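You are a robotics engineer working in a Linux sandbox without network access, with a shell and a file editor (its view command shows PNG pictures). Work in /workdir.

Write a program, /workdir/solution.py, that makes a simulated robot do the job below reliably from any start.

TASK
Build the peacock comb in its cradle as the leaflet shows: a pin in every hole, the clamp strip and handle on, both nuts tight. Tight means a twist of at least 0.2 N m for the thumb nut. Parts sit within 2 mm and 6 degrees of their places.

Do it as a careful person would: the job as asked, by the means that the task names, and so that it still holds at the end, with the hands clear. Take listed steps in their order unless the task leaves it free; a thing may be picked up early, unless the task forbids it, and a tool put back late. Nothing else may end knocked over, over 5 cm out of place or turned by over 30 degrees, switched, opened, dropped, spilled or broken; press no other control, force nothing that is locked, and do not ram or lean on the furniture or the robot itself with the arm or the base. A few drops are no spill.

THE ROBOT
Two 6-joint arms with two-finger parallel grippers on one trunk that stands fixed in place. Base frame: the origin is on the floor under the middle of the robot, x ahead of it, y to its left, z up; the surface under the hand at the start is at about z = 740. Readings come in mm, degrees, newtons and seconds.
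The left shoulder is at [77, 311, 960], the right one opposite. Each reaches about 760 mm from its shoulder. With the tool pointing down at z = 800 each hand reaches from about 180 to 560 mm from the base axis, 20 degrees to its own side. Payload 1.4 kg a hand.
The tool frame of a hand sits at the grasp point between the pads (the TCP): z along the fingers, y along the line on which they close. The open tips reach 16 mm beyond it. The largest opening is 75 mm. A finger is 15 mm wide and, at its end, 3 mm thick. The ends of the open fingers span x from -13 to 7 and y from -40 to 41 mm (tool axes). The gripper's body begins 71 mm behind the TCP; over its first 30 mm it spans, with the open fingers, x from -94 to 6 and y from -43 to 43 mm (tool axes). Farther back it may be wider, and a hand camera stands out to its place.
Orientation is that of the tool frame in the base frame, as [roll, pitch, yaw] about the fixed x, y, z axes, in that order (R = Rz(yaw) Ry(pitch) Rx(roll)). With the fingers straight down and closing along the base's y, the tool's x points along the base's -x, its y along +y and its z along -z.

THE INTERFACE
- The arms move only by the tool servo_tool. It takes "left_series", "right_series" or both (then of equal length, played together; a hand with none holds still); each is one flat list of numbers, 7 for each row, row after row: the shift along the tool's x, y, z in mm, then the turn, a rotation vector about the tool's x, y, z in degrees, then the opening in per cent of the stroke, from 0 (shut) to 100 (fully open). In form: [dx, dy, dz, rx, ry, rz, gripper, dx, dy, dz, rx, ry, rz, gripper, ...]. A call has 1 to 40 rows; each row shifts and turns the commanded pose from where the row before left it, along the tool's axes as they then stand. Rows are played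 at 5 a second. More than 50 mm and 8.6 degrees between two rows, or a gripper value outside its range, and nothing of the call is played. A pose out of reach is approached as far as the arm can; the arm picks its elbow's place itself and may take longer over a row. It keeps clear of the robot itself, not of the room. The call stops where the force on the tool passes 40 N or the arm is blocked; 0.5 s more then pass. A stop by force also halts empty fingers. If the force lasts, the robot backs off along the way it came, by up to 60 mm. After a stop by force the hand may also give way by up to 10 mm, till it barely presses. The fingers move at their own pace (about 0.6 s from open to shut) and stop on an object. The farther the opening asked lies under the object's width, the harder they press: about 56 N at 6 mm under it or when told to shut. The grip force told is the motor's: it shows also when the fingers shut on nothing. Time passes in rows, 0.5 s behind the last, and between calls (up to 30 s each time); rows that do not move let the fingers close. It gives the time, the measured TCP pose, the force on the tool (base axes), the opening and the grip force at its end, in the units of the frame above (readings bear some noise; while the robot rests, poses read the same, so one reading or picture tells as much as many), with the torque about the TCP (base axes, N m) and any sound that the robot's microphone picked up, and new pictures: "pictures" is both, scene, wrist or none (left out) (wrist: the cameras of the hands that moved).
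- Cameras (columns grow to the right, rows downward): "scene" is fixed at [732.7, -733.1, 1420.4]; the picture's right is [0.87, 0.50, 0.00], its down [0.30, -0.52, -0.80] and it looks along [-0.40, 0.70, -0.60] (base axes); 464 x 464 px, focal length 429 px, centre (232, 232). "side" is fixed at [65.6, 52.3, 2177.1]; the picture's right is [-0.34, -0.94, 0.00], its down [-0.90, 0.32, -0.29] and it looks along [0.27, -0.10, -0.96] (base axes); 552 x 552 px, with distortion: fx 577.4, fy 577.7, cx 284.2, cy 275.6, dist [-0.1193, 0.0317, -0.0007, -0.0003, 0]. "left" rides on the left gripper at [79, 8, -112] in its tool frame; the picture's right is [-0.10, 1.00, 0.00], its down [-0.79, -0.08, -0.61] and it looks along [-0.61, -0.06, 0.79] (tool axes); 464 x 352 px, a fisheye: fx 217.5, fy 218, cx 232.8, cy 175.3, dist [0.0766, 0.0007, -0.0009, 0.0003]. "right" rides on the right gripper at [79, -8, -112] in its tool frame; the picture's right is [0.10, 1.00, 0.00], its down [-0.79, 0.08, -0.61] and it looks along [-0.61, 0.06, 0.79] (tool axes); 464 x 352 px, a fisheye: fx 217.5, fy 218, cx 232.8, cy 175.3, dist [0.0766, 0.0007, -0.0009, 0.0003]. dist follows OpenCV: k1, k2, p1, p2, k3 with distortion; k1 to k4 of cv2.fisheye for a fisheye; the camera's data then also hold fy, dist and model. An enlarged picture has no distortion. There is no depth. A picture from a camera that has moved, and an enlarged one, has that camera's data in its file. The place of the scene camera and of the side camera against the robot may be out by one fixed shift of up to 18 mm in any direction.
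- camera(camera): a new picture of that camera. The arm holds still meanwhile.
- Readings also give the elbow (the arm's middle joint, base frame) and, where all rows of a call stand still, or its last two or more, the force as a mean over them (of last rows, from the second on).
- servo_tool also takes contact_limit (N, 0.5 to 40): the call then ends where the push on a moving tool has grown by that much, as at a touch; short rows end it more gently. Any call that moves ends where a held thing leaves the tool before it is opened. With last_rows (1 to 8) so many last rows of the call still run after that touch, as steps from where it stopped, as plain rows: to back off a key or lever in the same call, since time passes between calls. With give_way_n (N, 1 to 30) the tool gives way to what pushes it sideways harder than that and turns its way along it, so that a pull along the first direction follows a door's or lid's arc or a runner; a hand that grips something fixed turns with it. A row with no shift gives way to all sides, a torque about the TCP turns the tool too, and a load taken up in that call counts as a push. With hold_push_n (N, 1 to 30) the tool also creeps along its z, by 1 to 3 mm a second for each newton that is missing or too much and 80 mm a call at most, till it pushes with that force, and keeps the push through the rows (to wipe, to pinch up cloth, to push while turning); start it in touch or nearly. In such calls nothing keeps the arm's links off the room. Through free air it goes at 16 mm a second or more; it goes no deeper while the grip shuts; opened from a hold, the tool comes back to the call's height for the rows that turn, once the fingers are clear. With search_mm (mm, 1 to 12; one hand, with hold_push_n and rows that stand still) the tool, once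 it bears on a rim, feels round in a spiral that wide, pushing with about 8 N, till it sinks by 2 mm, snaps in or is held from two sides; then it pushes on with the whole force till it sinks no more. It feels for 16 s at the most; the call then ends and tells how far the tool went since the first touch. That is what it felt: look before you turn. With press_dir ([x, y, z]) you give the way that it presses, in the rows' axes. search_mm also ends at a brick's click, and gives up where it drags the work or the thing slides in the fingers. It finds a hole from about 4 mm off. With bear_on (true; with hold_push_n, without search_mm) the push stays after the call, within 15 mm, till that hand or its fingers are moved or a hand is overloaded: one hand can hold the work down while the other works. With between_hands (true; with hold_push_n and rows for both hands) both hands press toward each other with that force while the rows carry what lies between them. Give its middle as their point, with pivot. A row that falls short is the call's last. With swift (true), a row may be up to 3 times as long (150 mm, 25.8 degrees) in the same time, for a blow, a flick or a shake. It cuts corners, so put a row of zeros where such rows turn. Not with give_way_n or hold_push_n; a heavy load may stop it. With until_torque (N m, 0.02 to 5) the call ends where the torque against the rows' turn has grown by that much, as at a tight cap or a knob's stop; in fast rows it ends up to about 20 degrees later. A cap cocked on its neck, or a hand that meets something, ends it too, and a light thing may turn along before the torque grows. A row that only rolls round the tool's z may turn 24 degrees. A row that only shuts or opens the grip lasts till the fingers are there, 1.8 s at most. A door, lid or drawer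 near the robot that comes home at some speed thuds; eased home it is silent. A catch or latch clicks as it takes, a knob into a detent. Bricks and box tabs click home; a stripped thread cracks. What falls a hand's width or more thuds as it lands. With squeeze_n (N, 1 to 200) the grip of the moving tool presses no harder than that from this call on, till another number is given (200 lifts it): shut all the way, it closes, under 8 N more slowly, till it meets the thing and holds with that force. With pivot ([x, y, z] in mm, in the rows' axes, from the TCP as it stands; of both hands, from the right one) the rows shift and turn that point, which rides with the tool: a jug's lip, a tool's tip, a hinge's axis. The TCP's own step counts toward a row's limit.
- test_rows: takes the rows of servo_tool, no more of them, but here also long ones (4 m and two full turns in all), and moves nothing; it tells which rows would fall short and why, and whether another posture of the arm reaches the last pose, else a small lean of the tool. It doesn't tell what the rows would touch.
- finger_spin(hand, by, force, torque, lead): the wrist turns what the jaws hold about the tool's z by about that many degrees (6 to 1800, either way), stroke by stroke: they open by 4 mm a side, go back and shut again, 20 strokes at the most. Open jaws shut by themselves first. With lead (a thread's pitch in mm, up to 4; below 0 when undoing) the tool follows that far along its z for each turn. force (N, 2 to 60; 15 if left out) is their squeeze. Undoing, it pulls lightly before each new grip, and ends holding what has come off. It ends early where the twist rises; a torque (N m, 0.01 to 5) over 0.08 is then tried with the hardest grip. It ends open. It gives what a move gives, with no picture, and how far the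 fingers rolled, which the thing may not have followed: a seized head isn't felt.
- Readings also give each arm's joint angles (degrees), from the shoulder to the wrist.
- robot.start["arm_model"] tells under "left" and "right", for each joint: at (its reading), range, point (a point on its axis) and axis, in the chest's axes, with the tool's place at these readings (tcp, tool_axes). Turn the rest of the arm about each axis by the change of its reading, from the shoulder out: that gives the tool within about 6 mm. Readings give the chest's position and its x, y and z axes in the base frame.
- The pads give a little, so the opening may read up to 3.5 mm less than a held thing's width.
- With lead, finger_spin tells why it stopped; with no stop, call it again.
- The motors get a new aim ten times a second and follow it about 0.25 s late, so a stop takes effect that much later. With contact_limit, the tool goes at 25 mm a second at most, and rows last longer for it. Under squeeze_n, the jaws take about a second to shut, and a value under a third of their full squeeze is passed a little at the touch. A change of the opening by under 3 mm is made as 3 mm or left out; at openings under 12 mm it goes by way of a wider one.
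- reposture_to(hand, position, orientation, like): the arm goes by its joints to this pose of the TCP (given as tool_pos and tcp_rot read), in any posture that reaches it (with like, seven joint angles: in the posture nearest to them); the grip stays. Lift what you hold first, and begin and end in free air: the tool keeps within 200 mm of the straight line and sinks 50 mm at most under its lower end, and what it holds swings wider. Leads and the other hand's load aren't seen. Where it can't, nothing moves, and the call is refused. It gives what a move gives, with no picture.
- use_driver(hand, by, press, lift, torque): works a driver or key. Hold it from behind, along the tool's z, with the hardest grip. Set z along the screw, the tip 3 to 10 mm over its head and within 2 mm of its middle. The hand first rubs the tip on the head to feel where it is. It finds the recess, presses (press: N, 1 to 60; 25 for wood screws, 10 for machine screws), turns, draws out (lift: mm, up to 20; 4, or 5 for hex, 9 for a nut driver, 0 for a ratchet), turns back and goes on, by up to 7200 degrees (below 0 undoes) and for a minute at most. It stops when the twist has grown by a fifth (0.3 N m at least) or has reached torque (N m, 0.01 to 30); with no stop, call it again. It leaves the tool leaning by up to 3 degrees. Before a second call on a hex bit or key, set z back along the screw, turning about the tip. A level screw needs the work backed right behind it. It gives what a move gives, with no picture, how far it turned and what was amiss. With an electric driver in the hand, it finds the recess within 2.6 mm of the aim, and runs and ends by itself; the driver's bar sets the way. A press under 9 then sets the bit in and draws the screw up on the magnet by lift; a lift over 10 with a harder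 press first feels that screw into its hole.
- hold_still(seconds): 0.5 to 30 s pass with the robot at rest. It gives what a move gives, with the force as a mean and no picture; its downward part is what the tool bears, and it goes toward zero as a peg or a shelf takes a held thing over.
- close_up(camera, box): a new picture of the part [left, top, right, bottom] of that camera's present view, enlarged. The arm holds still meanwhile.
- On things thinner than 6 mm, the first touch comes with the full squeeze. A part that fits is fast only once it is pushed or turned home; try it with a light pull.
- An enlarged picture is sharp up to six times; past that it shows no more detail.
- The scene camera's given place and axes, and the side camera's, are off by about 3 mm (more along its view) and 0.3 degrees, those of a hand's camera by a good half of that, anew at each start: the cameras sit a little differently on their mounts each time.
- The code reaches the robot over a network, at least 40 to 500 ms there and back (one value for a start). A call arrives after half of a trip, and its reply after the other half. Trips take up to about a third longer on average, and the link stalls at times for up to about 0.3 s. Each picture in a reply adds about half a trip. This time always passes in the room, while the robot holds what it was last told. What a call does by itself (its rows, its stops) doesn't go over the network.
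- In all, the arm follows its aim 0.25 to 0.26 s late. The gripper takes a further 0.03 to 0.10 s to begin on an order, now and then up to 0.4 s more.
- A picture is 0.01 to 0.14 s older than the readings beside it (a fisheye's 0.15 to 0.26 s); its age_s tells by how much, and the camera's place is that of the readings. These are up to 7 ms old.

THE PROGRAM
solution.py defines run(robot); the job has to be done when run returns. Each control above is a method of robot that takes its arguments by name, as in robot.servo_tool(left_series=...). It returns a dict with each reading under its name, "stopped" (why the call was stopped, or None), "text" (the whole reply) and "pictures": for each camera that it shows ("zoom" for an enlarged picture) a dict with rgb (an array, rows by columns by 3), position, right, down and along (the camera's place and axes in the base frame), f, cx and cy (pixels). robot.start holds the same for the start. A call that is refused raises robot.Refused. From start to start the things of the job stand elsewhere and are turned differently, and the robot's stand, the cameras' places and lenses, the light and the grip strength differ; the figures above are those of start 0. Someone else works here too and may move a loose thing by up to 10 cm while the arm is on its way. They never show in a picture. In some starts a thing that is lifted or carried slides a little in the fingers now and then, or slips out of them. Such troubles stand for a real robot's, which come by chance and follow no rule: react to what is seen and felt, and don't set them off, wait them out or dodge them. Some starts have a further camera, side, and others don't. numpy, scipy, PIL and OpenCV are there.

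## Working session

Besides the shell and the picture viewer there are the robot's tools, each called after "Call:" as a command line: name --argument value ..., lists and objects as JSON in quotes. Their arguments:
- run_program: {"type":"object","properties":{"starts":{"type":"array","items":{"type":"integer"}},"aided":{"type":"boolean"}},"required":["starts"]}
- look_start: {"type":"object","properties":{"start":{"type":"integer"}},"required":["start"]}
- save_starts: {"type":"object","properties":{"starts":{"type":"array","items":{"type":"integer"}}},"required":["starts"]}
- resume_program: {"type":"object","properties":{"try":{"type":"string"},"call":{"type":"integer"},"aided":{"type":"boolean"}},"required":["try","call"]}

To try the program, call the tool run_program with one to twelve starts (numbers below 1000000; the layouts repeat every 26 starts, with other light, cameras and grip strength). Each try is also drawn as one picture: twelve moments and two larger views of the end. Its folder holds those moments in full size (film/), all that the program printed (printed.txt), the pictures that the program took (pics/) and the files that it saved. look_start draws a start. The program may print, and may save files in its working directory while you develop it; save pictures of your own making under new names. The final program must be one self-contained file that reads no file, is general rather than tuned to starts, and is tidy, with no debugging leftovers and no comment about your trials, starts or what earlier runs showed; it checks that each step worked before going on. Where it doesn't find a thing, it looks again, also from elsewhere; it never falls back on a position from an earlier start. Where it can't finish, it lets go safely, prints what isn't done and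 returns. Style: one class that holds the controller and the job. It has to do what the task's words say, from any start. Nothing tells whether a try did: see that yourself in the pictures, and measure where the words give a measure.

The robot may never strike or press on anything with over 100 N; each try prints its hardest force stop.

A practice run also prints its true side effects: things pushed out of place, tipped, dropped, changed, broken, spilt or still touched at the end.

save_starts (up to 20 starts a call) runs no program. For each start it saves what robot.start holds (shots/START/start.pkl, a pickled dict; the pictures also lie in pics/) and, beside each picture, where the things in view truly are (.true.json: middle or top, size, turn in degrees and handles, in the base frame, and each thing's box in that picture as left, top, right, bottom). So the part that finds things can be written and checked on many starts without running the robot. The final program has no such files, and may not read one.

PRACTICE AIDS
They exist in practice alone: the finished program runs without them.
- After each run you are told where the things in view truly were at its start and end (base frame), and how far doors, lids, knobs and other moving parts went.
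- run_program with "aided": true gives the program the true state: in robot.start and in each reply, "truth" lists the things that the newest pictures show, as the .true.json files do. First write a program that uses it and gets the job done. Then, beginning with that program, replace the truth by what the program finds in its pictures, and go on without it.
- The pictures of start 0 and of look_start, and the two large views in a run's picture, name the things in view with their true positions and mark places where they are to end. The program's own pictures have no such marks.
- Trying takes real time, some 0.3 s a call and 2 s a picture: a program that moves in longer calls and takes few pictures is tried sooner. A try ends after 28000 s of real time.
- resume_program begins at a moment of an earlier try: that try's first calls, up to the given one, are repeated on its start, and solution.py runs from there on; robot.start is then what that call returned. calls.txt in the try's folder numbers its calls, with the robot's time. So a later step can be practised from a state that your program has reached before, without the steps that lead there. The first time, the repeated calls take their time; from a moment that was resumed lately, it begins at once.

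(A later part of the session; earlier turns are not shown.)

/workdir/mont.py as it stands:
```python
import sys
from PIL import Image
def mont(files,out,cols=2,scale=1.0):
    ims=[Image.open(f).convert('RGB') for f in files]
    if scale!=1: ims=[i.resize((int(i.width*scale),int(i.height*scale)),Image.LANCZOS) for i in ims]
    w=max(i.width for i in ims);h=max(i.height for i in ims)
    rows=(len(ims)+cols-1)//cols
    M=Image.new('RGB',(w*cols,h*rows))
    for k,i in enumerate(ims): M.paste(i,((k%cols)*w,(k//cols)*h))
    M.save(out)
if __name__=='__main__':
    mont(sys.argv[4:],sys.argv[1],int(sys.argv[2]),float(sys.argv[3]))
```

```bash
cd /workdir && grep -v "look#\|snap" runs/012_start0/dev.txt | cut -c1-220 | tail -75; cat runs/012_start0/printed.txt | tail
```

```text
  !! call 287 servo_tool None ['right hand out of reach, approached as far as the arm can: row 3 (row 3: the arm would meet the other arm; short by 24.0 mm and 1.0 degrees)']
#287 r t454 rows 3 at [ -89.3   48.4 1046.5] err [-34.1  56.3 -42.1  -0.5  -1.3  -1.2] dq [ -0.    5.1 -17.8  12.6  -0.   -0. ] F [7.5, 0.3, 3.2] [0.19, 0.12, 0.16] gap 53.8 0.1
   measure strip [-84.28 147.31 841.06] [   4.38   10.56 -175.51] moved [ 0.63  0.1   1.16 -0.19  0.11  1.17] found 0.04 n 664 [0.37 0.86 0.58 0.4  0.77 0.29]
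PLAN handle right 1.8017248928147596 [ 1.55  2.36 39.29] [-0.26 -0.39 -0.88] [ 0.26  0.39 -0.88] [ 0.26  0.39 -0.88]
  !! call 290 servo_tool None ['right hand out of reach, approached as far as the arm can: row 1 (row 1: the arm would meet the other arm; short by 36.0 mm and 1.0 degrees)']
#290 r t458 rows 31 at [ -92.8   52.  1047.1] err [ 13.8 254.3 214.8  15.5   4.1 -10.2] dq [-29.4 -12.6  64.5 -35.1  -5.7 -44.8] F [5.1, -1.1, 2.0] [0.06, 0.12, 0.07] gap 41.6 0.1
   measure handle [-105. -200.  753.] [  0.   0. 180.] moved [0. 0. 0. 0. 0. 0.] found 0.00 n 0 [1.5 1.5 0.3 0.3 0.3 2. ]
  !! call 291 servo_tool None ['right hand out of reach, approached as far as the arm can: row 1 (row 1: the arm would meet the other arm; short by 43.0 mm and 3.0 degrees)']
#291 r t459 rows 24 at [ -92.8   52.  1047.1] err [ 13.8 254.3 238.8  15.4   4.1 -10.2] dq [-30.1  -8.5  66.  -40.2  -6.  -45.1] F [5.9, -1.4, 1.4] [0.14, 0.16, 0.11] gap 41.6 0.1
   measure handle [-105. -200.  753.] [  0.   0. 180.] moved [0. 0. 0. 0. 0. 0.] found 0.00 n 0 [0.7 0.7 0.3 0.3 0.3 0.5]
  !! call 292 servo_tool None ['right hand out of reach, approached as far as the arm can: row 1 (row 1: the arm would meet the other arm; short by 40.0 mm and 2.0 degrees)']
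#294 r t471 rows 72 at [-139.5  -54.1  876.4] err [-32.9 148.3  83.1   8.    5.4  -2.3] dq [-30.1  -6.   67.1 -43.9  -6.  -45.1] F [0.9, 1.6, 0.4] [-0.03, 0.0, -0.06] gap 41.8 0.1
#295 r t478 rows 24 at [-174.5  -48.3  893.9] err [-28.  146.9  90.8   6.9   4.5  -2.5] dq [-19.2   0.   18.2  -8.5   0.  -23.6] F [2.1, 2.0, 0.5] [-0.02, 0.03, -0.03] gap 41.8 0.1
#296 r t485 rows 29 at [-191.6  -53.4  897.6] err [-30.  149.8  91.9   8.    5.   -2.3] dq [-23.4   0.   23.5 -17.5  -0.6 -28.2] F [1.8, 2.0, 0.4] [0.0, 0.06, -0.05] gap 41.8 0.0
#297 r t493 rows 31 at [-197.   -57.7  890. ] err [-34.2 149.6  85.1   7.8   5.9  -2.2] dq [-26.4   5.2  18.1 -14.3  -3.3 -31. ] F [2.2, 1.4, 0.2] [-0.01, 0.03, -0.03] gap 41.8 0.1
#298 r t502 rows 32 at [-194.8  -59.2  886.7] err [-35.1 151.   83.1   7.9   6.3  -2.1] dq [-25.8   5.6  16.3 -14.1  -0.9 -31.6] F [2.0, 1.6, 0.2] [-0.02, 0.06, -0.05] gap 41.8 0.0
#299 r t510 rows 31 at [-193.8  -62.4  885.2] err [-35.9 147.8  81.8   6.8   6.2  -2.7] dq [-25.1   4.8  16.6 -14.7   0.  -30.6] F [2.1, 2.4, 1.0] [-0.05, 0.04, -0.04] gap 41.8 0.1
#300 r t517 rows 30 at [-190.9  -62.3  896.5] err [-30.5 149.2  90.4   7.7   5.   -1.8] dq [-24.8   0.   23.4 -23.3  -0.3 -29.6] F [1.7, 2.2, 0.0] [-0.03, 0.03, -0.01] gap 41.8 0.2
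#301 r t526 rows 31 at [-193.2  -58.5  887.7] err [-33.6 149.4  83.7   7.6   5.8  -2.2] dq [-27.4   7.3  16.1 -14.6  -7.1 -30.3] F [1.8, 1.6, 0.0] [-0.03, 0.04, -0.01] gap 41.8 0.1
#302 r t534 rows 32 at [-191.9  -58.8  885.1] err [-34.2 149.6  82.    7.8   6.1  -2. ] dq [-25.8   6.4  14.8 -12.3  -2.4 -31.7] F [1.0, 1.6, -0.8] [-0.03, 0.02, -0.03] gap 41.8 0.1
#303 r t536 rows 0 at [-191.9  -58.7  885.1] err [-0.1  0.1  0.1  0.  -0.   0. ] dq  F [0.6, 1.0, 0.3] [0.01, 0.0, -0.05] gap 0.0 41.3
   grip [ 175.93 -106.19   60.22] [-0.49 -0.06 -0.87]
#304 r t538 rows 4 at [-199.6   79.  1039.5] err [ -5.7 136.2 129.    8.9   2.2  -2.2] dq [-0.  -2.1 -3.9  6.  -0.  -0. ] F [-2.7, -2.0, -2.5] [0.03, -0.06, 0.03] gap 0.0 42.2
  !! call 305 servo_tool None ['right hand out of reach, approached as far as the arm can: row 1 (row 1: the arm would meet the other arm; short by 18.0 mm and 1.0 degrees)']
#305 r t540 rows 26 at [-196.7   89.2 1052.5] err [-99.  -44.6  65.6   9.2   2.7  -2.7] dq [ -3.   46.3 -68.3  28.7   3.6  -8.5] F [-4.3, -4.6, -4.8] [0.07, -0.03, -0.04] gap 0.0 41.8
   measure handle [-114.79  -33.67  898.15] [  2.1  -13.35 178.04] moved [ 5.59 -1.1   3.48 -1.06 -1.14  1.02] found 0.06 n 791 [0.6  0.47 0.56 0.18 0.27 0.14]
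   grip [ 173.51 -111.81   57.55] [-0.5  -0.04 -0.86]
   miss 223.53047279193206
#308 r t548 rows 26 at [-205.2   75.9 1018.2] err [-101.6  -46.    61.7    7.1    3.1   -3.9] dq [ -4.   25.  -18.8   0.    3.1  -9.4] F [-2.0, -1.7, -0.6] [-0.01, 0.05, -0.01] gap 0.0 41.5
#309 r t554 rows 25 at [-213.6   81.2 1012.1] err [-101.9  -44.7   62.5    7.1    3.1   -4.1] dq [ -2.1  25.  -22.2   0.    5.2 -10.7] F [-2.4, -2.1, -1.5] [-0.05, 0.08, -0.02] gap 0.0 41.5
#310 r t561 rows 25 at [-213.    79.9 1007.8] err [-99.6 -43.4  61.9   6.9   2.7  -4.1] dq [ -4.8  24.5 -21.    0.    1.7 -12.2] F [-2.6, -3.7, -2.7] [0.0, -0.02, -0.04] gap 0.0 41.5
#311 r t568 rows 25 at [-218.6   80.1 1006.7] err [-102.9  -42.6   62.2    7.4    3.2   -3.7] dq [ -5.2  24.2 -20.6   0.    0.  -11.8] F [-2.6, -2.0, -1.2] [-0.03, 0.01, -0.05] gap 0.0 41.9
#312 r t575 rows 28 at [-218.4   77.3 1000.8] err [-107.5  -42.3   60.6    7.5    4.2   -3. ] dq [ -7.2  27.5 -25.4   4.4  -2.4 -12.4] F [-1.4, -2.8, -1.1] [-0.02, 0.03, -0.04] gap 0.0 41.7
#313 r t582 rows 29 at [-214.8   75.  1002.8] err [-105.8  -44.3   61.2    6.9    3.9   -3.5] dq [ -6.2  28.2 -28.4   6.4   0.  -11.8] F [-1.1, -1.7, -0.2] [-0.02, -0.01, -0.04] gap 0.0 41.4
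#314 r t590 rows 29 at [-212.8   75.7 1005.1] err [-105.8  -43.8   61.5    7.     3.8   -3.2] dq [ -5.8  28.1 -28.5   5.8   0.  -11.5] F [-0.5, 0.7, -1.1] [-0.06, 0.05, 0.02] gap 0.0 42.2
#315 r t598 rows 30 at [-211.3   72.3 1004.8] err [-106.6  -46.2   59.3    6.8    4.    -3.4] dq [ -5.8  28.4 -29.4   6.7   0.  -11.3] F [-2.8, -1.9, -1.6] [-0.05, 0.04, -0.04] gap 0.0 41.2
   miss 240.91688119444242
#317 r t606 rows 32 at [-207.2   69.4 1003. ] err [-106.   -45.5   60.     6.8    3.7   -3.8] dq [ -6.   30.  -31.8   8.3   0.  -11.1] F [-2.1, -2.3, -1.6] [-0.04, 0.03, -0.05] gap 0.0 41.9
#318 r t615 rows 35 at [-205.9   67.7 1005.8] err [-107.3  -46.7   60.3    6.9    3.9   -3.6] dq [ -5.2  30.5 -34.2  10.    0.  -11. ] F [-2.4, -2.5, -0.8] [-0.08, 0.02, -0.04] gap 0.0 41.7
#319 r t622 rows 25 at [-235.1   99.3 1013.4] err [-116.3  -29.2   67.2    7.     2.8   -1.4] dq [  1.1  24.7 -23.3   0.   10.3 -10.3] F [-0.3, -1.7, -1.3] [-0.02, 0.05, 0.01] gap 0.0 41.6
#320 r t628 rows 24 at [-219.1   76.7 1005.1] err [-105.5  -40.1   63.2    7.3    3.2   -3.1] dq [ -9.5  23.4 -18.6   0.    0.  -13.5] F [-3.0, -3.0, -0.2] [0.01, 0.0, -0.04] gap 0.0 42.1
#321 r t635 rows 26 at [-218.4   77.4  999.8] err [-103.4  -43.    61.5    7.1    3.5   -3.6] dq [ -6.   25.6 -21.8   0.    0.  -11.1] F [-2.7, -2.3, -1.1] [-0.04, 0.04, -0.06] gap 0.0 41.6
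#322 r t642 rows 28 at [-217.2   76.8  998.3] err [-106.2  -42.1   60.7    7.     4.1   -2.9] dq [ -6.9  27.2 -25.9   4.3  -1.8 -12. ] F [-3.1, -3.7, -2.8] [0.01, 0.01, -0.02] gap 0.0 41.5
#323 r t649 rows 28 at [-215.3   72.4  999.2] err [-106.1  -46.2   59.7    6.5    4.1   -3.5] dq [ -6.1  27.6 -27.8   5.7   0.  -11.4] F [-2.5, -2.3, -1.1] [-0.08, 0.07, -0.05] gap 0.0 41.8
#324 r t657 rows 29 at [-211.6   73.4 1001.5] err [-104.7  -44.9   61.2    6.7    3.9   -3.4] dq [ -5.7  28.2 -28.6   5.4   0.  -11.4] F [-1.5, -1.6, -1.0] [-0.02, 0.02, -0.06] gap 0.0 41.0
   miss 239.0218669764787
#326 r t665 rows 30 at [-208.8   69.8 1003. ] err [-105.   -47.1   60.3    6.7    4.    -3.7] dq [ -5.8  28.6 -29.9   6.8   0.  -11. ] F [-1.7, -2.2, -1.1] [-0.03, 0.01, -0.07] gap 0.0 41.4
#327 r t673 rows 33 at [-206.7   68.4 1004.3] err [-105.5  -47.6   60.5    6.6    3.9   -3.6] dq [ -5.2  29.7 -32.1   8.1   0.  -11. ] F [-2.1, -1.6, -0.6] [-0.07, 0.01, -0.04] gap 0.0 42.0
#328 r t680 rows 25 at [-227.    91.1 1011.5] err [-109.3  -36.    66.2    7.1    2.8   -2.5] dq [  0.   24.7 -23.1   0.    8.3 -10.3] F [-1.9, -1.8, -0.7] [-0.02, 0.06, -0.04] gap 0.0 41.9
#329 r t686 rows 25 at [-216.8   77.3 1003.8] err [-102.8  -41.    62.6    7.1    3.3   -3. ] dq [ -7.9  24.1 -19.5   0.    0.  -13. ] F [-3.0, -2.1, -1.6] [-0.08, 0.02, -0.02] gap 0.0 41.7
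#330 r t694 rows 28 at [-216.4   75.3 1000.4] err [-105.6  -43.9   62.1    7.2    4.4   -2.8] dq [ -6.6  27.  -25.    3.3  -1.3 -11. ] F [-3.4, -4.1, -2.6] [0.05, 0.04, -0.03] gap 0.0 41.6
#331 r t701 rows 29 at [-212.6   71.6 1000. ] err [-104.7  -46.5   60.4    6.7    3.9   -3.3] dq [ -6.   28.1 -28.2   5.8   0.  -11.3] F [-1.3, -2.1, -0.6] [-0.05, 0.01, -0.04] gap 0.0 41.7
#332 r t709 rows 30 at [-210.2   70.4 1001.5] err [-104.9  -47.3   60.4    6.6    4.    -3.5] dq [ -5.5  28.7 -29.8   6.5   0.  -10.9] F [-2.1, -2.5, -0.6] [-0.03, 0.0, -0.05] gap 0.0 41.2
#333 r t717 rows 32 at [-206.5   67.8 1003.6] err [-104.1  -48.8   60.5    6.7    4.    -3.4] dq [ -5.4  29.3 -31.4   7.6   0.  -10.9] F [-2.7, -1.9, -1.0] [-0.04, 0.03, -0.04] gap 0.0 41.8
   miss 246.52072946130522
#335 r t724 rows 25 at [-223.8   91.8 1013.3] err [-107.   -36.8   66.     6.9    2.8   -2.4] dq [  0.   25.  -23.7   0.    8.5  -9.8] F [-1.4, -2.1, -1.5] [-0.04, 0.06, -0.04] gap 0.0 42.0
#336 r t731 rows 24 at [-214.5   78.5 1008.2] err [-101.6  -42.2   63.9    7.3    3.2   -2.9] dq [ -7.6  23.9 -19.6   0.    0.  -12.6] F [-3.4, -3.5, -2.5] [0.02, 0.04, -0.04] gap 0.0 41.4
#337 r t737 rows 25 at [-213.3   77.4 1007.6] err [-99.3 -44.   63.7   7.4   3.1  -3.5] dq [ -5.6  24.8 -21.1   0.    0.  -10.7] F [-2.2, -0.7, -0.1] [-0.04, 0.01, 0.02] gap 0.0 41.7
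#338 r t745 rows 28 at [-215.2   75.1 1001.8] err [-104.5  -45.7   61.7    6.8    4.4   -3. ] dq [ -6.2  27.7 -25.6   4.4  -1.6 -11.4] F [-2.3, -2.6, -2.3] [0.02, 0.04, -0.06] gap 0.0 41.8
#339 r t752 rows 29 at [-211.6   71.6 1003.2] err [-104.2  -48.1   60.8    6.5    4.1   -3.2] dq [ -5.9  28.  -28.    5.4   0.  -11.1] F [-2.4, -1.7, -1.7] [-0.01, 0.05, -0.02] gap 0.0 41.7
#340 r t760 rows 30 at [-208.9   71.5 1005.5] err [-104.2  -47.8   61.4    6.5    4.1   -3.5] dq [ -5.4  28.5 -29.2   5.7   0.  -10.6] F [-2.0, -2.2, -1.9] [-0.03, 0.02, -0.06] gap 0.0 41.8
#341 r t768 rows 31 at [-206.2   69.5 1007.6] err [-104.2  -48.9   61.3    6.5    4.    -3.5] dq [ -5.2  28.9 -30.5   6.8   0.  -10.9] F [-2.2, -2.4, -1.3] [-0.04, -0.01, -0.01] gap 0.0 41.6
#342 r t774 rows 26 at [-226.    93.6 1011.8] err [-107.8  -36.    67.     6.8    2.8   -2.1] dq [  0.   25.3 -23.1   0.    8.  -10.2] F [-2.1, -2.2, -0.3] [-0.02, 0.07, -0.03] gap 0.0 41.4
   measure handle [-123.22  -31.22  872.01] [-11.36 -12.66 178.37] moved [ 5.34  2.61  0.26  1.1  -1.79  0.46] found 0.05 n 912 [0.58 0.54 0.65 0.18 0.28 0.21]
   grip [ 170.66 -116.37   60.1 ] [-0.48 -0.01 -0.88]
#346 r t780 rows 12 at [-334.3   62.8 1041.7] err [-108.1  -33.8   63.4    6.7    3.8   -2.5] dq [0.  4.6 0.  0.  0.  0. ] F [-0.2, 0.0, 1.6] [-0.05, -0.07, -0.02] gap 0.0 41.4
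   measure handle [-251.13  -55.66  880.03] [ -1.95 -19.25 174.8 ] moved [-0.    5.22 -6.    2.14 -0.1  -0.24] found 0.12 n 764 [0.56 0.35 0.43 0.19 0.26 0.12]
   grip [ 170.58 -114.96   67.93] [-0.45 -0.02 -0.89]
  !! call 350 servo_tool None ['right hand out of reach, approached as far as the arm can: row 25 (row 25: the arm would meet the other arm; short by 4.0 mm and 0.0 degrees)']
#350 r t796 rows 68 at [-220.2   89.5 1040.5] err [-119.5  -42.8   84.6    8.9    3.9   -3.2] dq [-22.   59.7 -70.8  24.8  -9.4 -25.1] F [-2.7, -3.2, -2.5] [0.05, 0.0, -0.01] gap 0.0 41.9
   measure handle [-142.85  -28.45  876.18] [  2.31 -18.34 176.11] moved [ 5.23  5.46 -2.56  2.34 -2.05 -0.12] found 0.06 n 993 [0.61 0.48 0.52 0.13 0.28 0.21]
   grip [ 166.46 -118.78   73.6 ] [-0.41  0.   -0.91]
#353 r t799 rows 0 at [-221.6   90.  1041.5] err [-0.4  0.1  0.8  0.1  0.1  0.3] dq  F [-2.8, -2.4, -2.5] [0.04, -0.01, -0.05] gap 41.6 0.1
#354 r t801 rows 3 at [-341.9   40.  1170.5] err [-120.3  -50.    88.9    7.9    5.7   -2.3] dq [ -0.    3.2 -13.8  10.7  -0.   -0. ] F [-0.9, -1.4, -3.5] [0.05, -0.03, -0.02] gap 41.6 0.1
   measure handle [-142.38  -28.45  876.13] [  2.55 -18.5  175.9 ] moved [ 0.47  0.   -0.05  0.12  0.18 -0.18] found 0.08 n 922 [0.38 0.24 0.19 0.14 0.56 0.25]
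```

View /workdir/runs/012_start0/film.png

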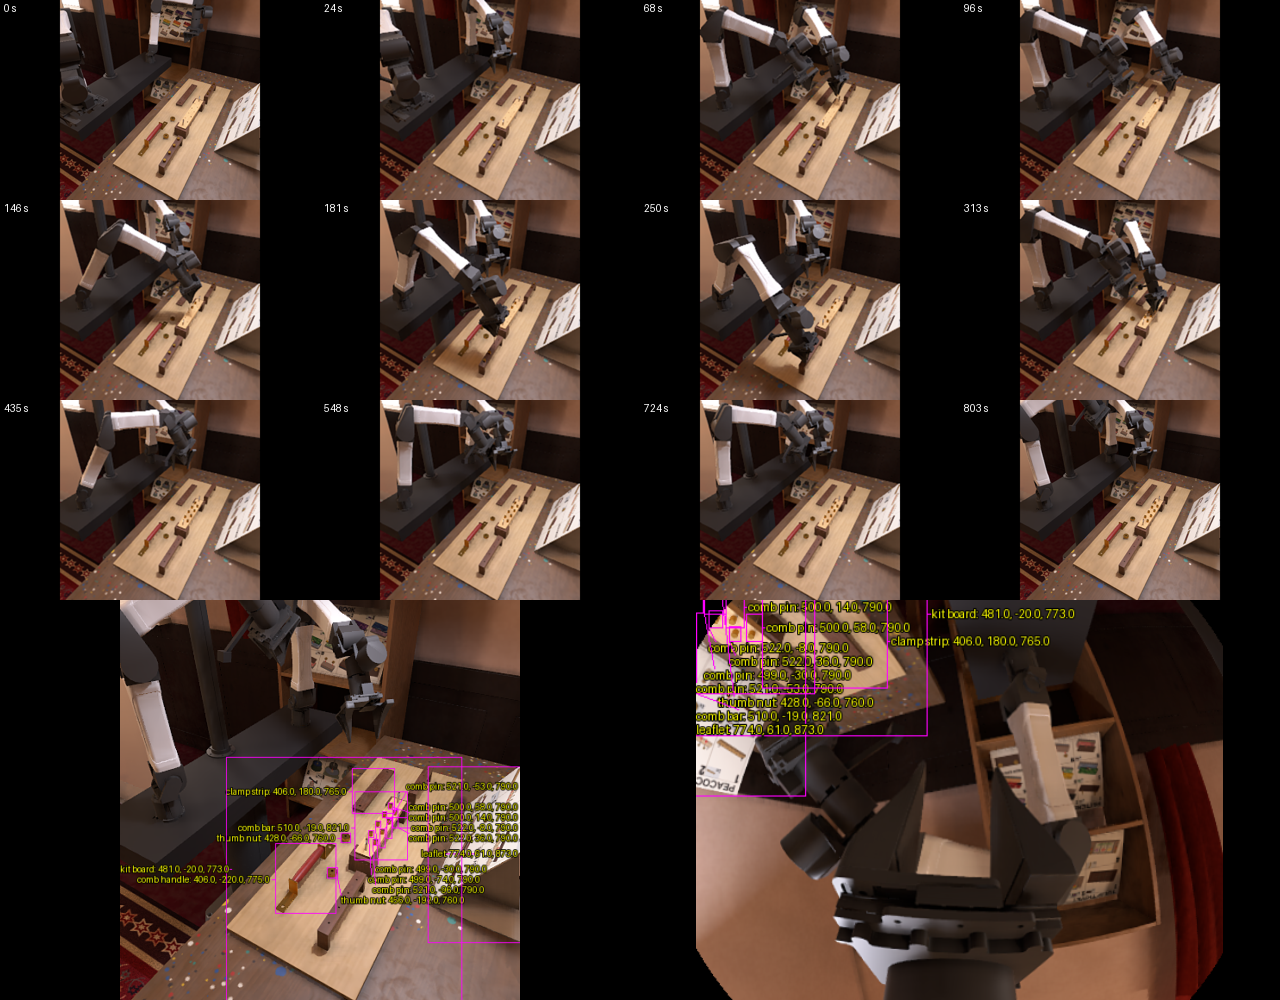

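```bash
cd /workdir && grep -v "snap" runs/012_start0/dev.txt | cut -c1-210 | sed -n '1,85p'; grep -n "PLAN\|!!" runs/012_start0/dev.txt | cut -c1-200 | head -16
```

```text
#1 l t5 rows 4 at [-243.6  460.7 1011.5] err [ 0.4  0.3  1.   0.4 -0.3  0. ] dq [ 2.5 -1.7  1.8  0.2 -0.9  2.2] F [1.8, 1.2, 0.9] [0.02, -0.01, -0.05] gap 75.1 0.0
#2 r t7 rows 6 at [-245.1 -419.6 1011.3] err [-0.4 -0.   1.3 -0.2 -0.3 -0. ] dq [ 4.8 -1.4  1.9  0.  -0.7  4.5] F [2.1, -1.5, 1.0] [0.03, -0.01, -0.01] gap 75.1 0.0
#3 l t12 rows 20 at [-131.2  119.3  937.4] err [-1.2 -0.7 -2.6 -0.4  0.8 -0.3] dq [ 61.3  16.2  -3.8 -26.9  -0.2  29.2] F [-1.9, 2.4, -0.5] [-0.01, 0.05, -0.07] gap 75.1 0.1
   look#3 l wide [-2.51  0.62 -1.61  1.03  0.43 -0.87] found 0.73 n 674 
#4 l t16 rows 8 at [-150.8   30.7  880.4] err [-0.8  0.7  0.4 -0.   0.1  0.2] dq [ 11.8  20.5 -18.2   6.4   0.3   0.8] F [-2.5, 3.8, -0.4] [-0.04, 0.02, -0.03] gap 75.1 0.0
   look#4 l wide [ 2.02  0.61 -1.49  0.28  0.02  0.12] found 0.68 n 657 
   look#5 l zoom [-0.08 -0.01 -0.13  0.01 -0.   -0.01] found 0.84 n 57 UNSURE
   look#6 l zoom [ 0.04 -0.05  0.07  0.01  0.02  0.02] found 0.76 n 137 
fingers [ 1.51  1.13 -1.37  0.13 -0.4  -0.1 ] 0.5499181720030121
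#7 l t24 rows 25 at [-127.4  119.6  965.7] err [ 0.1  0.8  0.3  0.2 -0.  -0. ] dq [-14.5 -39.   39.4 -31.9  -9.3 -12.4] F [2.3, -1.9, 0.8] [0.04, 0.02, 0.03] gap 75.1 0.1
#8 r t29 rows 18 at [-130.9 -119.7  938. ] err [-0.9  0.3 -2.  -0.2  0.6  0. ] dq [ 55.9  12.    1.7 -28.3  -0.1  29.3] F [0.0, -1.1, 1.9] [-0.02, 0.02, 0.06] gap 75.1 0.0
   look#8 r wide [-3.37 -2.75  0.48  0.97  1.58 -2.52] found 0.72 n 650 
#9 r t33 rows 8 at [-150.5  -31.7  880.4] err [-0.5 -1.7  0.4 -0.1  0.  -0.1] dq [ 14.2  18.5 -12.9   2.8   1.2  -2. ] F [-2.7, -3.3, -0.2] [0.03, -0.01, -0.04] gap 75.1 0.0
   look#9 r wide [-0.96 -0.84 -1.22 -0.22  0.04  0.  ] found 0.63 n 691 
   look#10 r zoom [ 0.32 -0.04  0.18 -0.    0.07  0.02] found 0.56 n 100 UNSURE
   look#11 r zoom [ 0.   -0.    0.01  0.    0.   -0.  ] found 0.90 n 59 UNSURE
fingers [ 0.67  0.64  0.09 -0.05 -0.39 -0.08] 0.5314573483466634
#12 r t40 rows 23 at [-125.  -116.8  964.7] err [ 1.  -1.1  0.4 -0.   0.3 -0.2] dq [-16.9 -35.8  32.1 -26.8 -13.3 -17.8] F [1.5, 0.9, 1.1] [-0.02, 0.04, -0.05] gap 75.1 0.0
PLAN pin left 0.8823920224328159 [-5.84  0.   18.09] [ 0.59  0.   -0.81] [ 0.57 -0.15 -0.81] [ 0.51 -0.29 -0.81]
#13 r t44 rows 8 at [-135.3  -40.3  961.8] err [ 1.8 -1.6 -1.3 -0.3 -0.   0.1] dq [13.5  5.5 -4.9 -2.8  8.  10.8] F [-0.7, 0.1, 0.9] [-0.01, 0.04, -0.06] gap 75.1 0.0
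#14 l t50 rows 19 at [ 14.  201.1 863.9] err [-0.4 -0.4 -1.2 -0.1 -0.   0.1] dq [-15.1  28.  -12.6 -14.9   8.9  12. ] F [-0.1, 0.3, 1.4] [0.01, 0.01, -0.05] gap 25.9 0.1
   look#14 l wide [ 2.35  1.18  1.77 -0.35 -0.19 -0.01] found 0.72 n 807 
   look#15 l zoom [ 0.12 -0.2  -0.17 -0.01  0.05  0.  ] found 0.57 n 472 
   measure pin [ 20.6  199.75 806.82] [  0.02   0.04 -15.  ] moved [ 0.6  -0.25 -0.18  0.02  0.03 -0.  ] found 0.47 n 149 [0.32 0.11 0.24 0.12 0.28 0.  ]
#16 l t52 rows 2 at [ 14.6 200.6 839.3] err [-0.3 -0.7 -1.6  0.1  0.  -0. ] dq [ 0.3  2.3  2.4 -4.4  0.5 -0. ] F [0.4, 0.8, 2.0] [-0.02, 0.05, -0.02] gap 25.9 0.1
   look#16 l wide [-0.04 -0.11  0.19 -0.   -0.03 -0.03] found 0.63 n 777 
   look#17 l zoom [ 0.   -0.25 -0.01 -0.03  0.01  0.  ] found 0.52 n 420 
   measure pin [ 20.87 199.51 806.72] [  0.07   0.13 -15.  ] moved [ 0.27 -0.24 -0.1   0.06  0.09 -0.  ] found 0.44 n 157 [0.35 0.11 0.19 0.12 0.28 0.  ]
#18 l t54 rows 3 at [ 14.9 201.5 825.3] err [-0.4  0.5 -0.6 -0.  -0.   0.1] dq [-0.1  1.6  0.8 -2.4 -0.  -0. ] F [0.2, -1.1, 0.7] [0.03, 0.07, 0.02] gap 25.9 0.2
#19 l t56 rows 0 at [ 14.4 201.8 824.3] err [-0.4  0.3 -1.   0.   0.2  0. ] dq  F [-0.3, -0.9, 2.4] [0.04, 0.05, 0.02] gap 10.3 55.6
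   look#19 l wide [ 0.09  0.58 -0.11  0.03  0.02  0.03] found 0.70 n 724 
   grip [ 4.61 -1.1  18.18] [-0.59 -0.   -0.81]
#20 l t59 rows 9 at [ 13.9 202.3 886.8] err [-0.6 -0.  -3.3  0.   0.3 -0. ] dq [-0.  -6.2 -6.9 13.1 -0.  -0. ] F [0.2, 0.4, -1.1] [0.07, -0.08, 0.0] gap 10.3 56.3
#21 l t63 rows 13 at [-16.   81.5 889.8] err [ 0.4  0.1 -1.4  0.1  0.3  0.2] dq [14.6  2.7 -5.1  1.8 -0.3 -0.3] F [0.5, -0.2, 0.8] [0.02, 0.03, -0.02] gap 10.3 55.5
   look#21 l wide [-0.47 -0.04  0.05  0.17 -0.   -0.04] found 0.70 n 792 
   look#22 l zoom [-0.1   0.04 -0.04  0.01  0.01 -0.01] found 0.63 n 271 
   look#22 r wide [-1.4  -0.72  0.25 -0.07  0.17  0.2 ] found 0.66 n 681 
   look#23 r zoom [-0.08  0.04  0.06  0.    0.03  0.01] found 0.08 n 564 UNSURE
   measure pin [-10.71  77.98 872.41] [  0.6    1.55 -29.87] moved [0.43 0.82 0.04 0.68 1.04 0.  ] found 0.33 n 280 [0.16 0.11 0.09 0.17 0.25 0.  ]
   grip [ 4.62 -0.17 18.12] [-0.6 -0.  -0.8]
   miss 8.356956690198318
#24 l t66 rows 2 at [-13.5  79.5 881.9] err [ 0.4  0.3 -0.7  0.2 -0.1 -0.4] dq [ 0.   1.1  0.  -1.2  0.   0.9] F [-0.1, -0.7, 0.6] [0.01, 0.02, 0.0] gap 10.3 56.1
#25 l t67 rows 1 at [-13.8  79.  881.9] err [-0.1 -0.2  0.1 -0.1  0.1  0.1] dq [0.  0.  0.  0.  0.  0.5] F [-0.2, 0.1, 0.6] [0.08, 0.01, -0.02] gap 10.3 56.1
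   look#26 l wide [-0.1   0.03 -0.13  0.1  -0.   -0.01] found 0.68 n 822 
   miss 1.1287168871443993
   look#27 l zoom [-0.06  0.04 -0.07  0.01  0.01 -0.01] found 0.64 n 288 
   look#28 r zoom [-0.09  0.04  0.07  0.    0.02  0.01] found 0.07 n 605 UNSURE
   measure pin [ -8.18  75.76 864.51] [ -0.33   1.36 -29.03] moved [-0.11  0.26  0.12 -0.37 -0.19  0.01] found 0.35 n 273 [0.14 0.1  0.08 0.16 0.23 0.  ]
   grip [ 4.73  0.   17.89] [-0.6  0.  -0.8]
#29 l t71 rows 5 at [-15.4  80.  869.8] err [ 0.4 -0.2  1.6 -0.1 -0.2 -0. ] dq [0.  1.6 0.  0.  0.  0. ] F [-1.4, 1.0, 0.4] [-0.01, 0.0, -0.01] gap 10.3 55.8
   look#29 l wide [ 0.18 -0.03  0.3   0.    0.    0.03] found 0.67 n 836 
   look#30 l zoom [ 0.14  0.1   0.14  0.01  0.01 -0.  ] found 0.51 n 363 
   look#31 r zoom [-0.02 -0.    0.03  0.    0.01 -0.  ] found 0.04 n 666 UNSURE
   measure pin [-10.33  77.15 852.82] [  0.13   2.61 -29.02] moved [-0.33  0.19  0.29  0.07 -0.15 -0.  ] found 0.32 n 250 [0.16 0.11 0.09 0.19 0.28 0.01]
   grip [ 4.89  0.01 17.44] [-0.6 -0.  -0.8]
#32 l t76 rows 12 at [-16.1  80.6 826.4] err [ 0.5  0.3  0.7 -0.   0.1  0.2] dq [  0.2   2.4   8.4 -13.3  -0.1  -0.9] F [0.8, 0.4, 1.5] [0.06, 0.13, 0.01] gap 10.3 55.6
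   look#32 l wide [-0.59  0.13 -0.01  0.1   0.13  0.05] found 0.66 n 756 
   look#33 l zoom [ 0.02 -0.24  0.19  0.02  0.02 -0.02] found 0.41 n 366 
   look#34 r zoom [-0.07  0.07  0.11  0.01  0.01  0.01] found 0.09 n 482 UNSURE
   measure pin [-10.43  76.85 809.25] [  0.17   0.88 -29.77] moved [ 0.66 -0.56 -0.28  0.31  0.55 -0.  ] found 0.41 n 172 [0.21 0.14 0.1  0.2  0.29 0.  ]
   grip [ 4.37 -0.15 18.16] [-0.61 -0.   -0.8 ]
#35 l t79 rows 0 at [-16.4  80.2 826.2] err [ 0.3 -0.4 -0.3 -0.1 -0.2 -0. ] dq  F [0.9, 0.2, 2.2] [0.0, 0.13, 0.0] gap 26.3 0.0
#36 l t80 rows 3 at [-16.5  80.1 864.2] err [-0.1 -0.1 -2.  -0.1 -0.1 -0. ] dq [-0.  -3.9 -3.7  7.7 -0.  -0. ] F [-1.0, 0.5, -1.5] [-0.03, -0.05, 0.01] gap 26.3 0.1
   look#36 l wide [ 0.68  0.19  0.86  0.05 -0.13  0.05] found 0.69 n 827 
   look#37 l zoom [ 0.03 -0.09  0.13 -0.01 -0.03  0.01] found 0.57 n 410 
   look#38 r zoom [-0.03  0.05  0.1   0.    0.01 -0.  ] found 0.07 n 620 UNSURE
   measure pin [-11.32  77.27 809.76] [ -0.02   0.33 -29.77] moved [-0.89  0.42  0.51 -0.32 -0.47  0.  ] found 0.36 n 230 [0.1  0.07 0.11 0.13 0.19 0.  ]
PLAN pin left 0.8939568630936774 [-5.84  0.   18.09] [ 0.59  0.   -0.81] [ 0.57 -0.15 -0.81] [ 0.51 -0.29 -0.81]
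#39 r t85 rows 5 at [-136.5  -80.7  965.2] err [ 0.5  2.   2.1  0.4 -0.3 -0.1] dq [-6.3 -5.2  4.8  0.5 -3.8 -4.7] F [1.7, 2.9, 0.4] [-0.04, 0.03, -0.03] gap 75.1 0.1
#40 l t89 rows 12 at [ 14.5 243.4 865.6] err [ 0.2 -0.1  0.5 -0.  -0.1  0.1] dq [-20.4  -4.3   6.5  -0.9  -3.2  -4.8] F [-2.2, 1.0, 0.8] [0.02, 0.01, -0.02] gap 26.3 0.1
   look#40 l wide [ 0.28  0.9   1.12 -0.19 -0.14  0.16] found 0.74 n 770 
   look#41 l zoom [ 0.01  0.    0.01  0.   -0.   -0.  ] found 0.00 n 341 UNSURE
   measure pin [ 22.81 241.17 807.54] [  0.09   0.05 -15.  ] moved [ 2.81 -0.83  0.54  0.1   0.04 -0.  ] found 0.43 n 139 [0.32 0.11 0.24 0.12 0.28 0.  ]
#42 l t92 rows 2 at [ 16.8 243.  840.7] err [-0.3  0.3 -0.9 -0.1  0.2  0.1] dq [ 0.2  3.1  1.3 -4.2  0.2 -0.2] F [0.7, 0.1, 1.6] [-0.02, 0.05, -0.01] gap 26.3 0.0
   look#42 l wide [-0.41 -0.43 -0.64 -0.02  0.01 -0.07] found 0.67 n 726 
   look#43 l zoom [-0.02  0.01 -0.38 -0.01  0.02 -0.  ] found 0.67 n 267 
   measure pin [ 22.39 241.44 807.62] [  0.19   0.06 -15.  ] moved [-0.42  0.27  0.08  0.1  -0.   -0.  ] found 0.22 n 149 [0.38 0.13 0.23 0.13 0.28 0.  ]
#44 l t94 rows 3 at [ 16.6 242.5 827.3] err [-0.2 -0.4  0.6 -0.2  0.2 -0. ] dq [ 0.1  1.4  1.2 -2.8  0.3 -0.1] F [0.5, -0.3, 2.0] [-0.04, 0.03, -0.04] gap 26.3 0.1
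#45 l t96 rows 1 at [ 16.2 243.1 825.5] err [-0.   0.2 -0.2  0.   0.  -0.1] dq [ 0.   0.2  0.   0.   0.  -0.4] F [-1.2, 0.4, 0.2] [-0.02, -0.01, 0.03] gap 26.3 0.0
#46 l t97 rows 0 at [ 16.1 243.1 825.1] err [-0.1  0.  -0.5  0.1  0.1 -0.1] dq  F [-0.5, 0.0, 1.5] [-0.02, 0.02, -0.01] gap 10.3 56.3
   look#46 l wide [-0.16 -0.21 -0.21 -0.04  0.02 -0.01] found 0.67 n 692 
   grip [ 4.7   0.19 17.91] [-0.58  0.   -0.81]
#47 l t100 rows 9 at [ 15.1 243.  888.3] err [-0.9  0.1 -2.6  0.1  0.2 -0. ] dq [-0.  -6.2 -7.  13.3 -0.  -0. ] F [-0.2, 0.2, -2.2] [-0.01, -0.05, 0.02] gap 10.3 56.3
#48 l t104 rows 16 at [-17.6  36.1 890.7] err [-0.8 -0.  -0.4  0.1  0.1 -0.2] dq [ 25.    9.3 -15.3   5.4   5.4   8.5] F [-0.1, 0.6, 0.9] [0.0, 0.07, -0.06] gap 10.3 56.1
   look#48 l wide [ 0.41 -0.01 -0.16  0.18 -0.06  0.01] found 0.70 n 689 
19:PLAN pin left 0.8823920224328159 [-5.84  0.   18.09] [ 0.59  0.   -0.81] [ 0.57 -0.15 -0.81] [ 0.51 -0.29 -0.81]
75:PLAN pin left 0.8939568630936774 [-5.84  0.   18.09] [ 0.59  0.   -0.81] [ 0.57 -0.15 -0.81] [ 0.51 -0.29 -0.81]
131:PLAN pin right 0.8919160238269561 [-5.84  0.   18.09] [ 0.59  0.   -0.81] [ 0.57  0.15 -0.81] [ 0.51  0.29 -0.81]
186:PLAN pin right 0.8930968109670335 [-5.84  0.   18.09] [ 0.59  0.   -0.81] [ 0.59  0.   -0.81] [ 0.51  0.29 -0.81]
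241:PLAN pin right 0.9080415013026576 [-5.84  0.   18.09] [ 0.59  0.   -0.81] [ 0.59  0.   -0.81] [ 0.57  0.15 -0.81]
294:PLAN pin right 0.8926450833949549 [-5.84  0.   18.09] [ 0.59  0.   -0.81] [ 0.59  0.   -0.81] [ 0.51  0.29 -0.81]
347:PLAN pin left 0.8919913472207296 [-5.84  0.   18.09] [ 0.59  0.   -0.81] [ 0.59  0.   -0.81] [ 0.51 -0.29 -0.81]
403:PLAN pin left 0.8819711448029012 [-5.84  0.   18.09] [ 0.59  0.   -0.81] [ 0.59  0.   -0.81] [ 0.51 -0.29 -0.81]
464:PLAN strip right 4.012948388469475 [-0.   20.29 11.28] [ 0.   -0.59 -0.81] [-0.    0.59 -0.81] [-0.    0.59 -0.81]
466:  !! call 220 servo_tool None ['right hand out of reach, approached as far as the arm can: row 20 (row 20: the arm would meet the other arm; short by 13.0 mm and 2.0 degrees)']
472:  !! call 222 servo_tool None ['right hand out of reach, approached as far as the arm can: row 2 (row 2: the arm would meet the other arm; short by 18.0 mm and 2.0 degrees)']
478:  !! call 224 servo_tool None ['right hand out of reach, approached as far as the arm can: row 1 (row 1: the arm would meet the other arm; short by 44.0 mm and 4.0 degrees)']
479:  !! call 225 servo_tool None ['right hand out of reach, approached as far as the arm can: row 15 (row 15: the arm would meet the other arm; short by 4.0 mm and 0.0 degrees)']
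481:  !! call 226 servo_tool None ['right hand out of reach, approached as far as the arm can: row 2 (row 2: the arm would meet the other arm; short by 23.0 mm and 2.0 degrees)']
482:  !! call 227 servo_tool None ['right hand out of reach, approached as far as the arm can: row 11 (row 11: the arm would meet the other arm; short by 5.0 mm and 0.0 degrees)']
484:  !! call 228 servo_tool None ['right hand out of reach, approached as far as the arm can: row 1 (row 1: the arm would meet the other arm; short by 19.0 mm and 2.0 degrees)']
```

```bash
cd /workdir && python3 mont.py tmp/m.png 2 0.85 runs/012_start0/v00{3,4,5,6,7}_pin.jpg runs/012_start0/v032_pin.jpg
```

```text
(no output)
```

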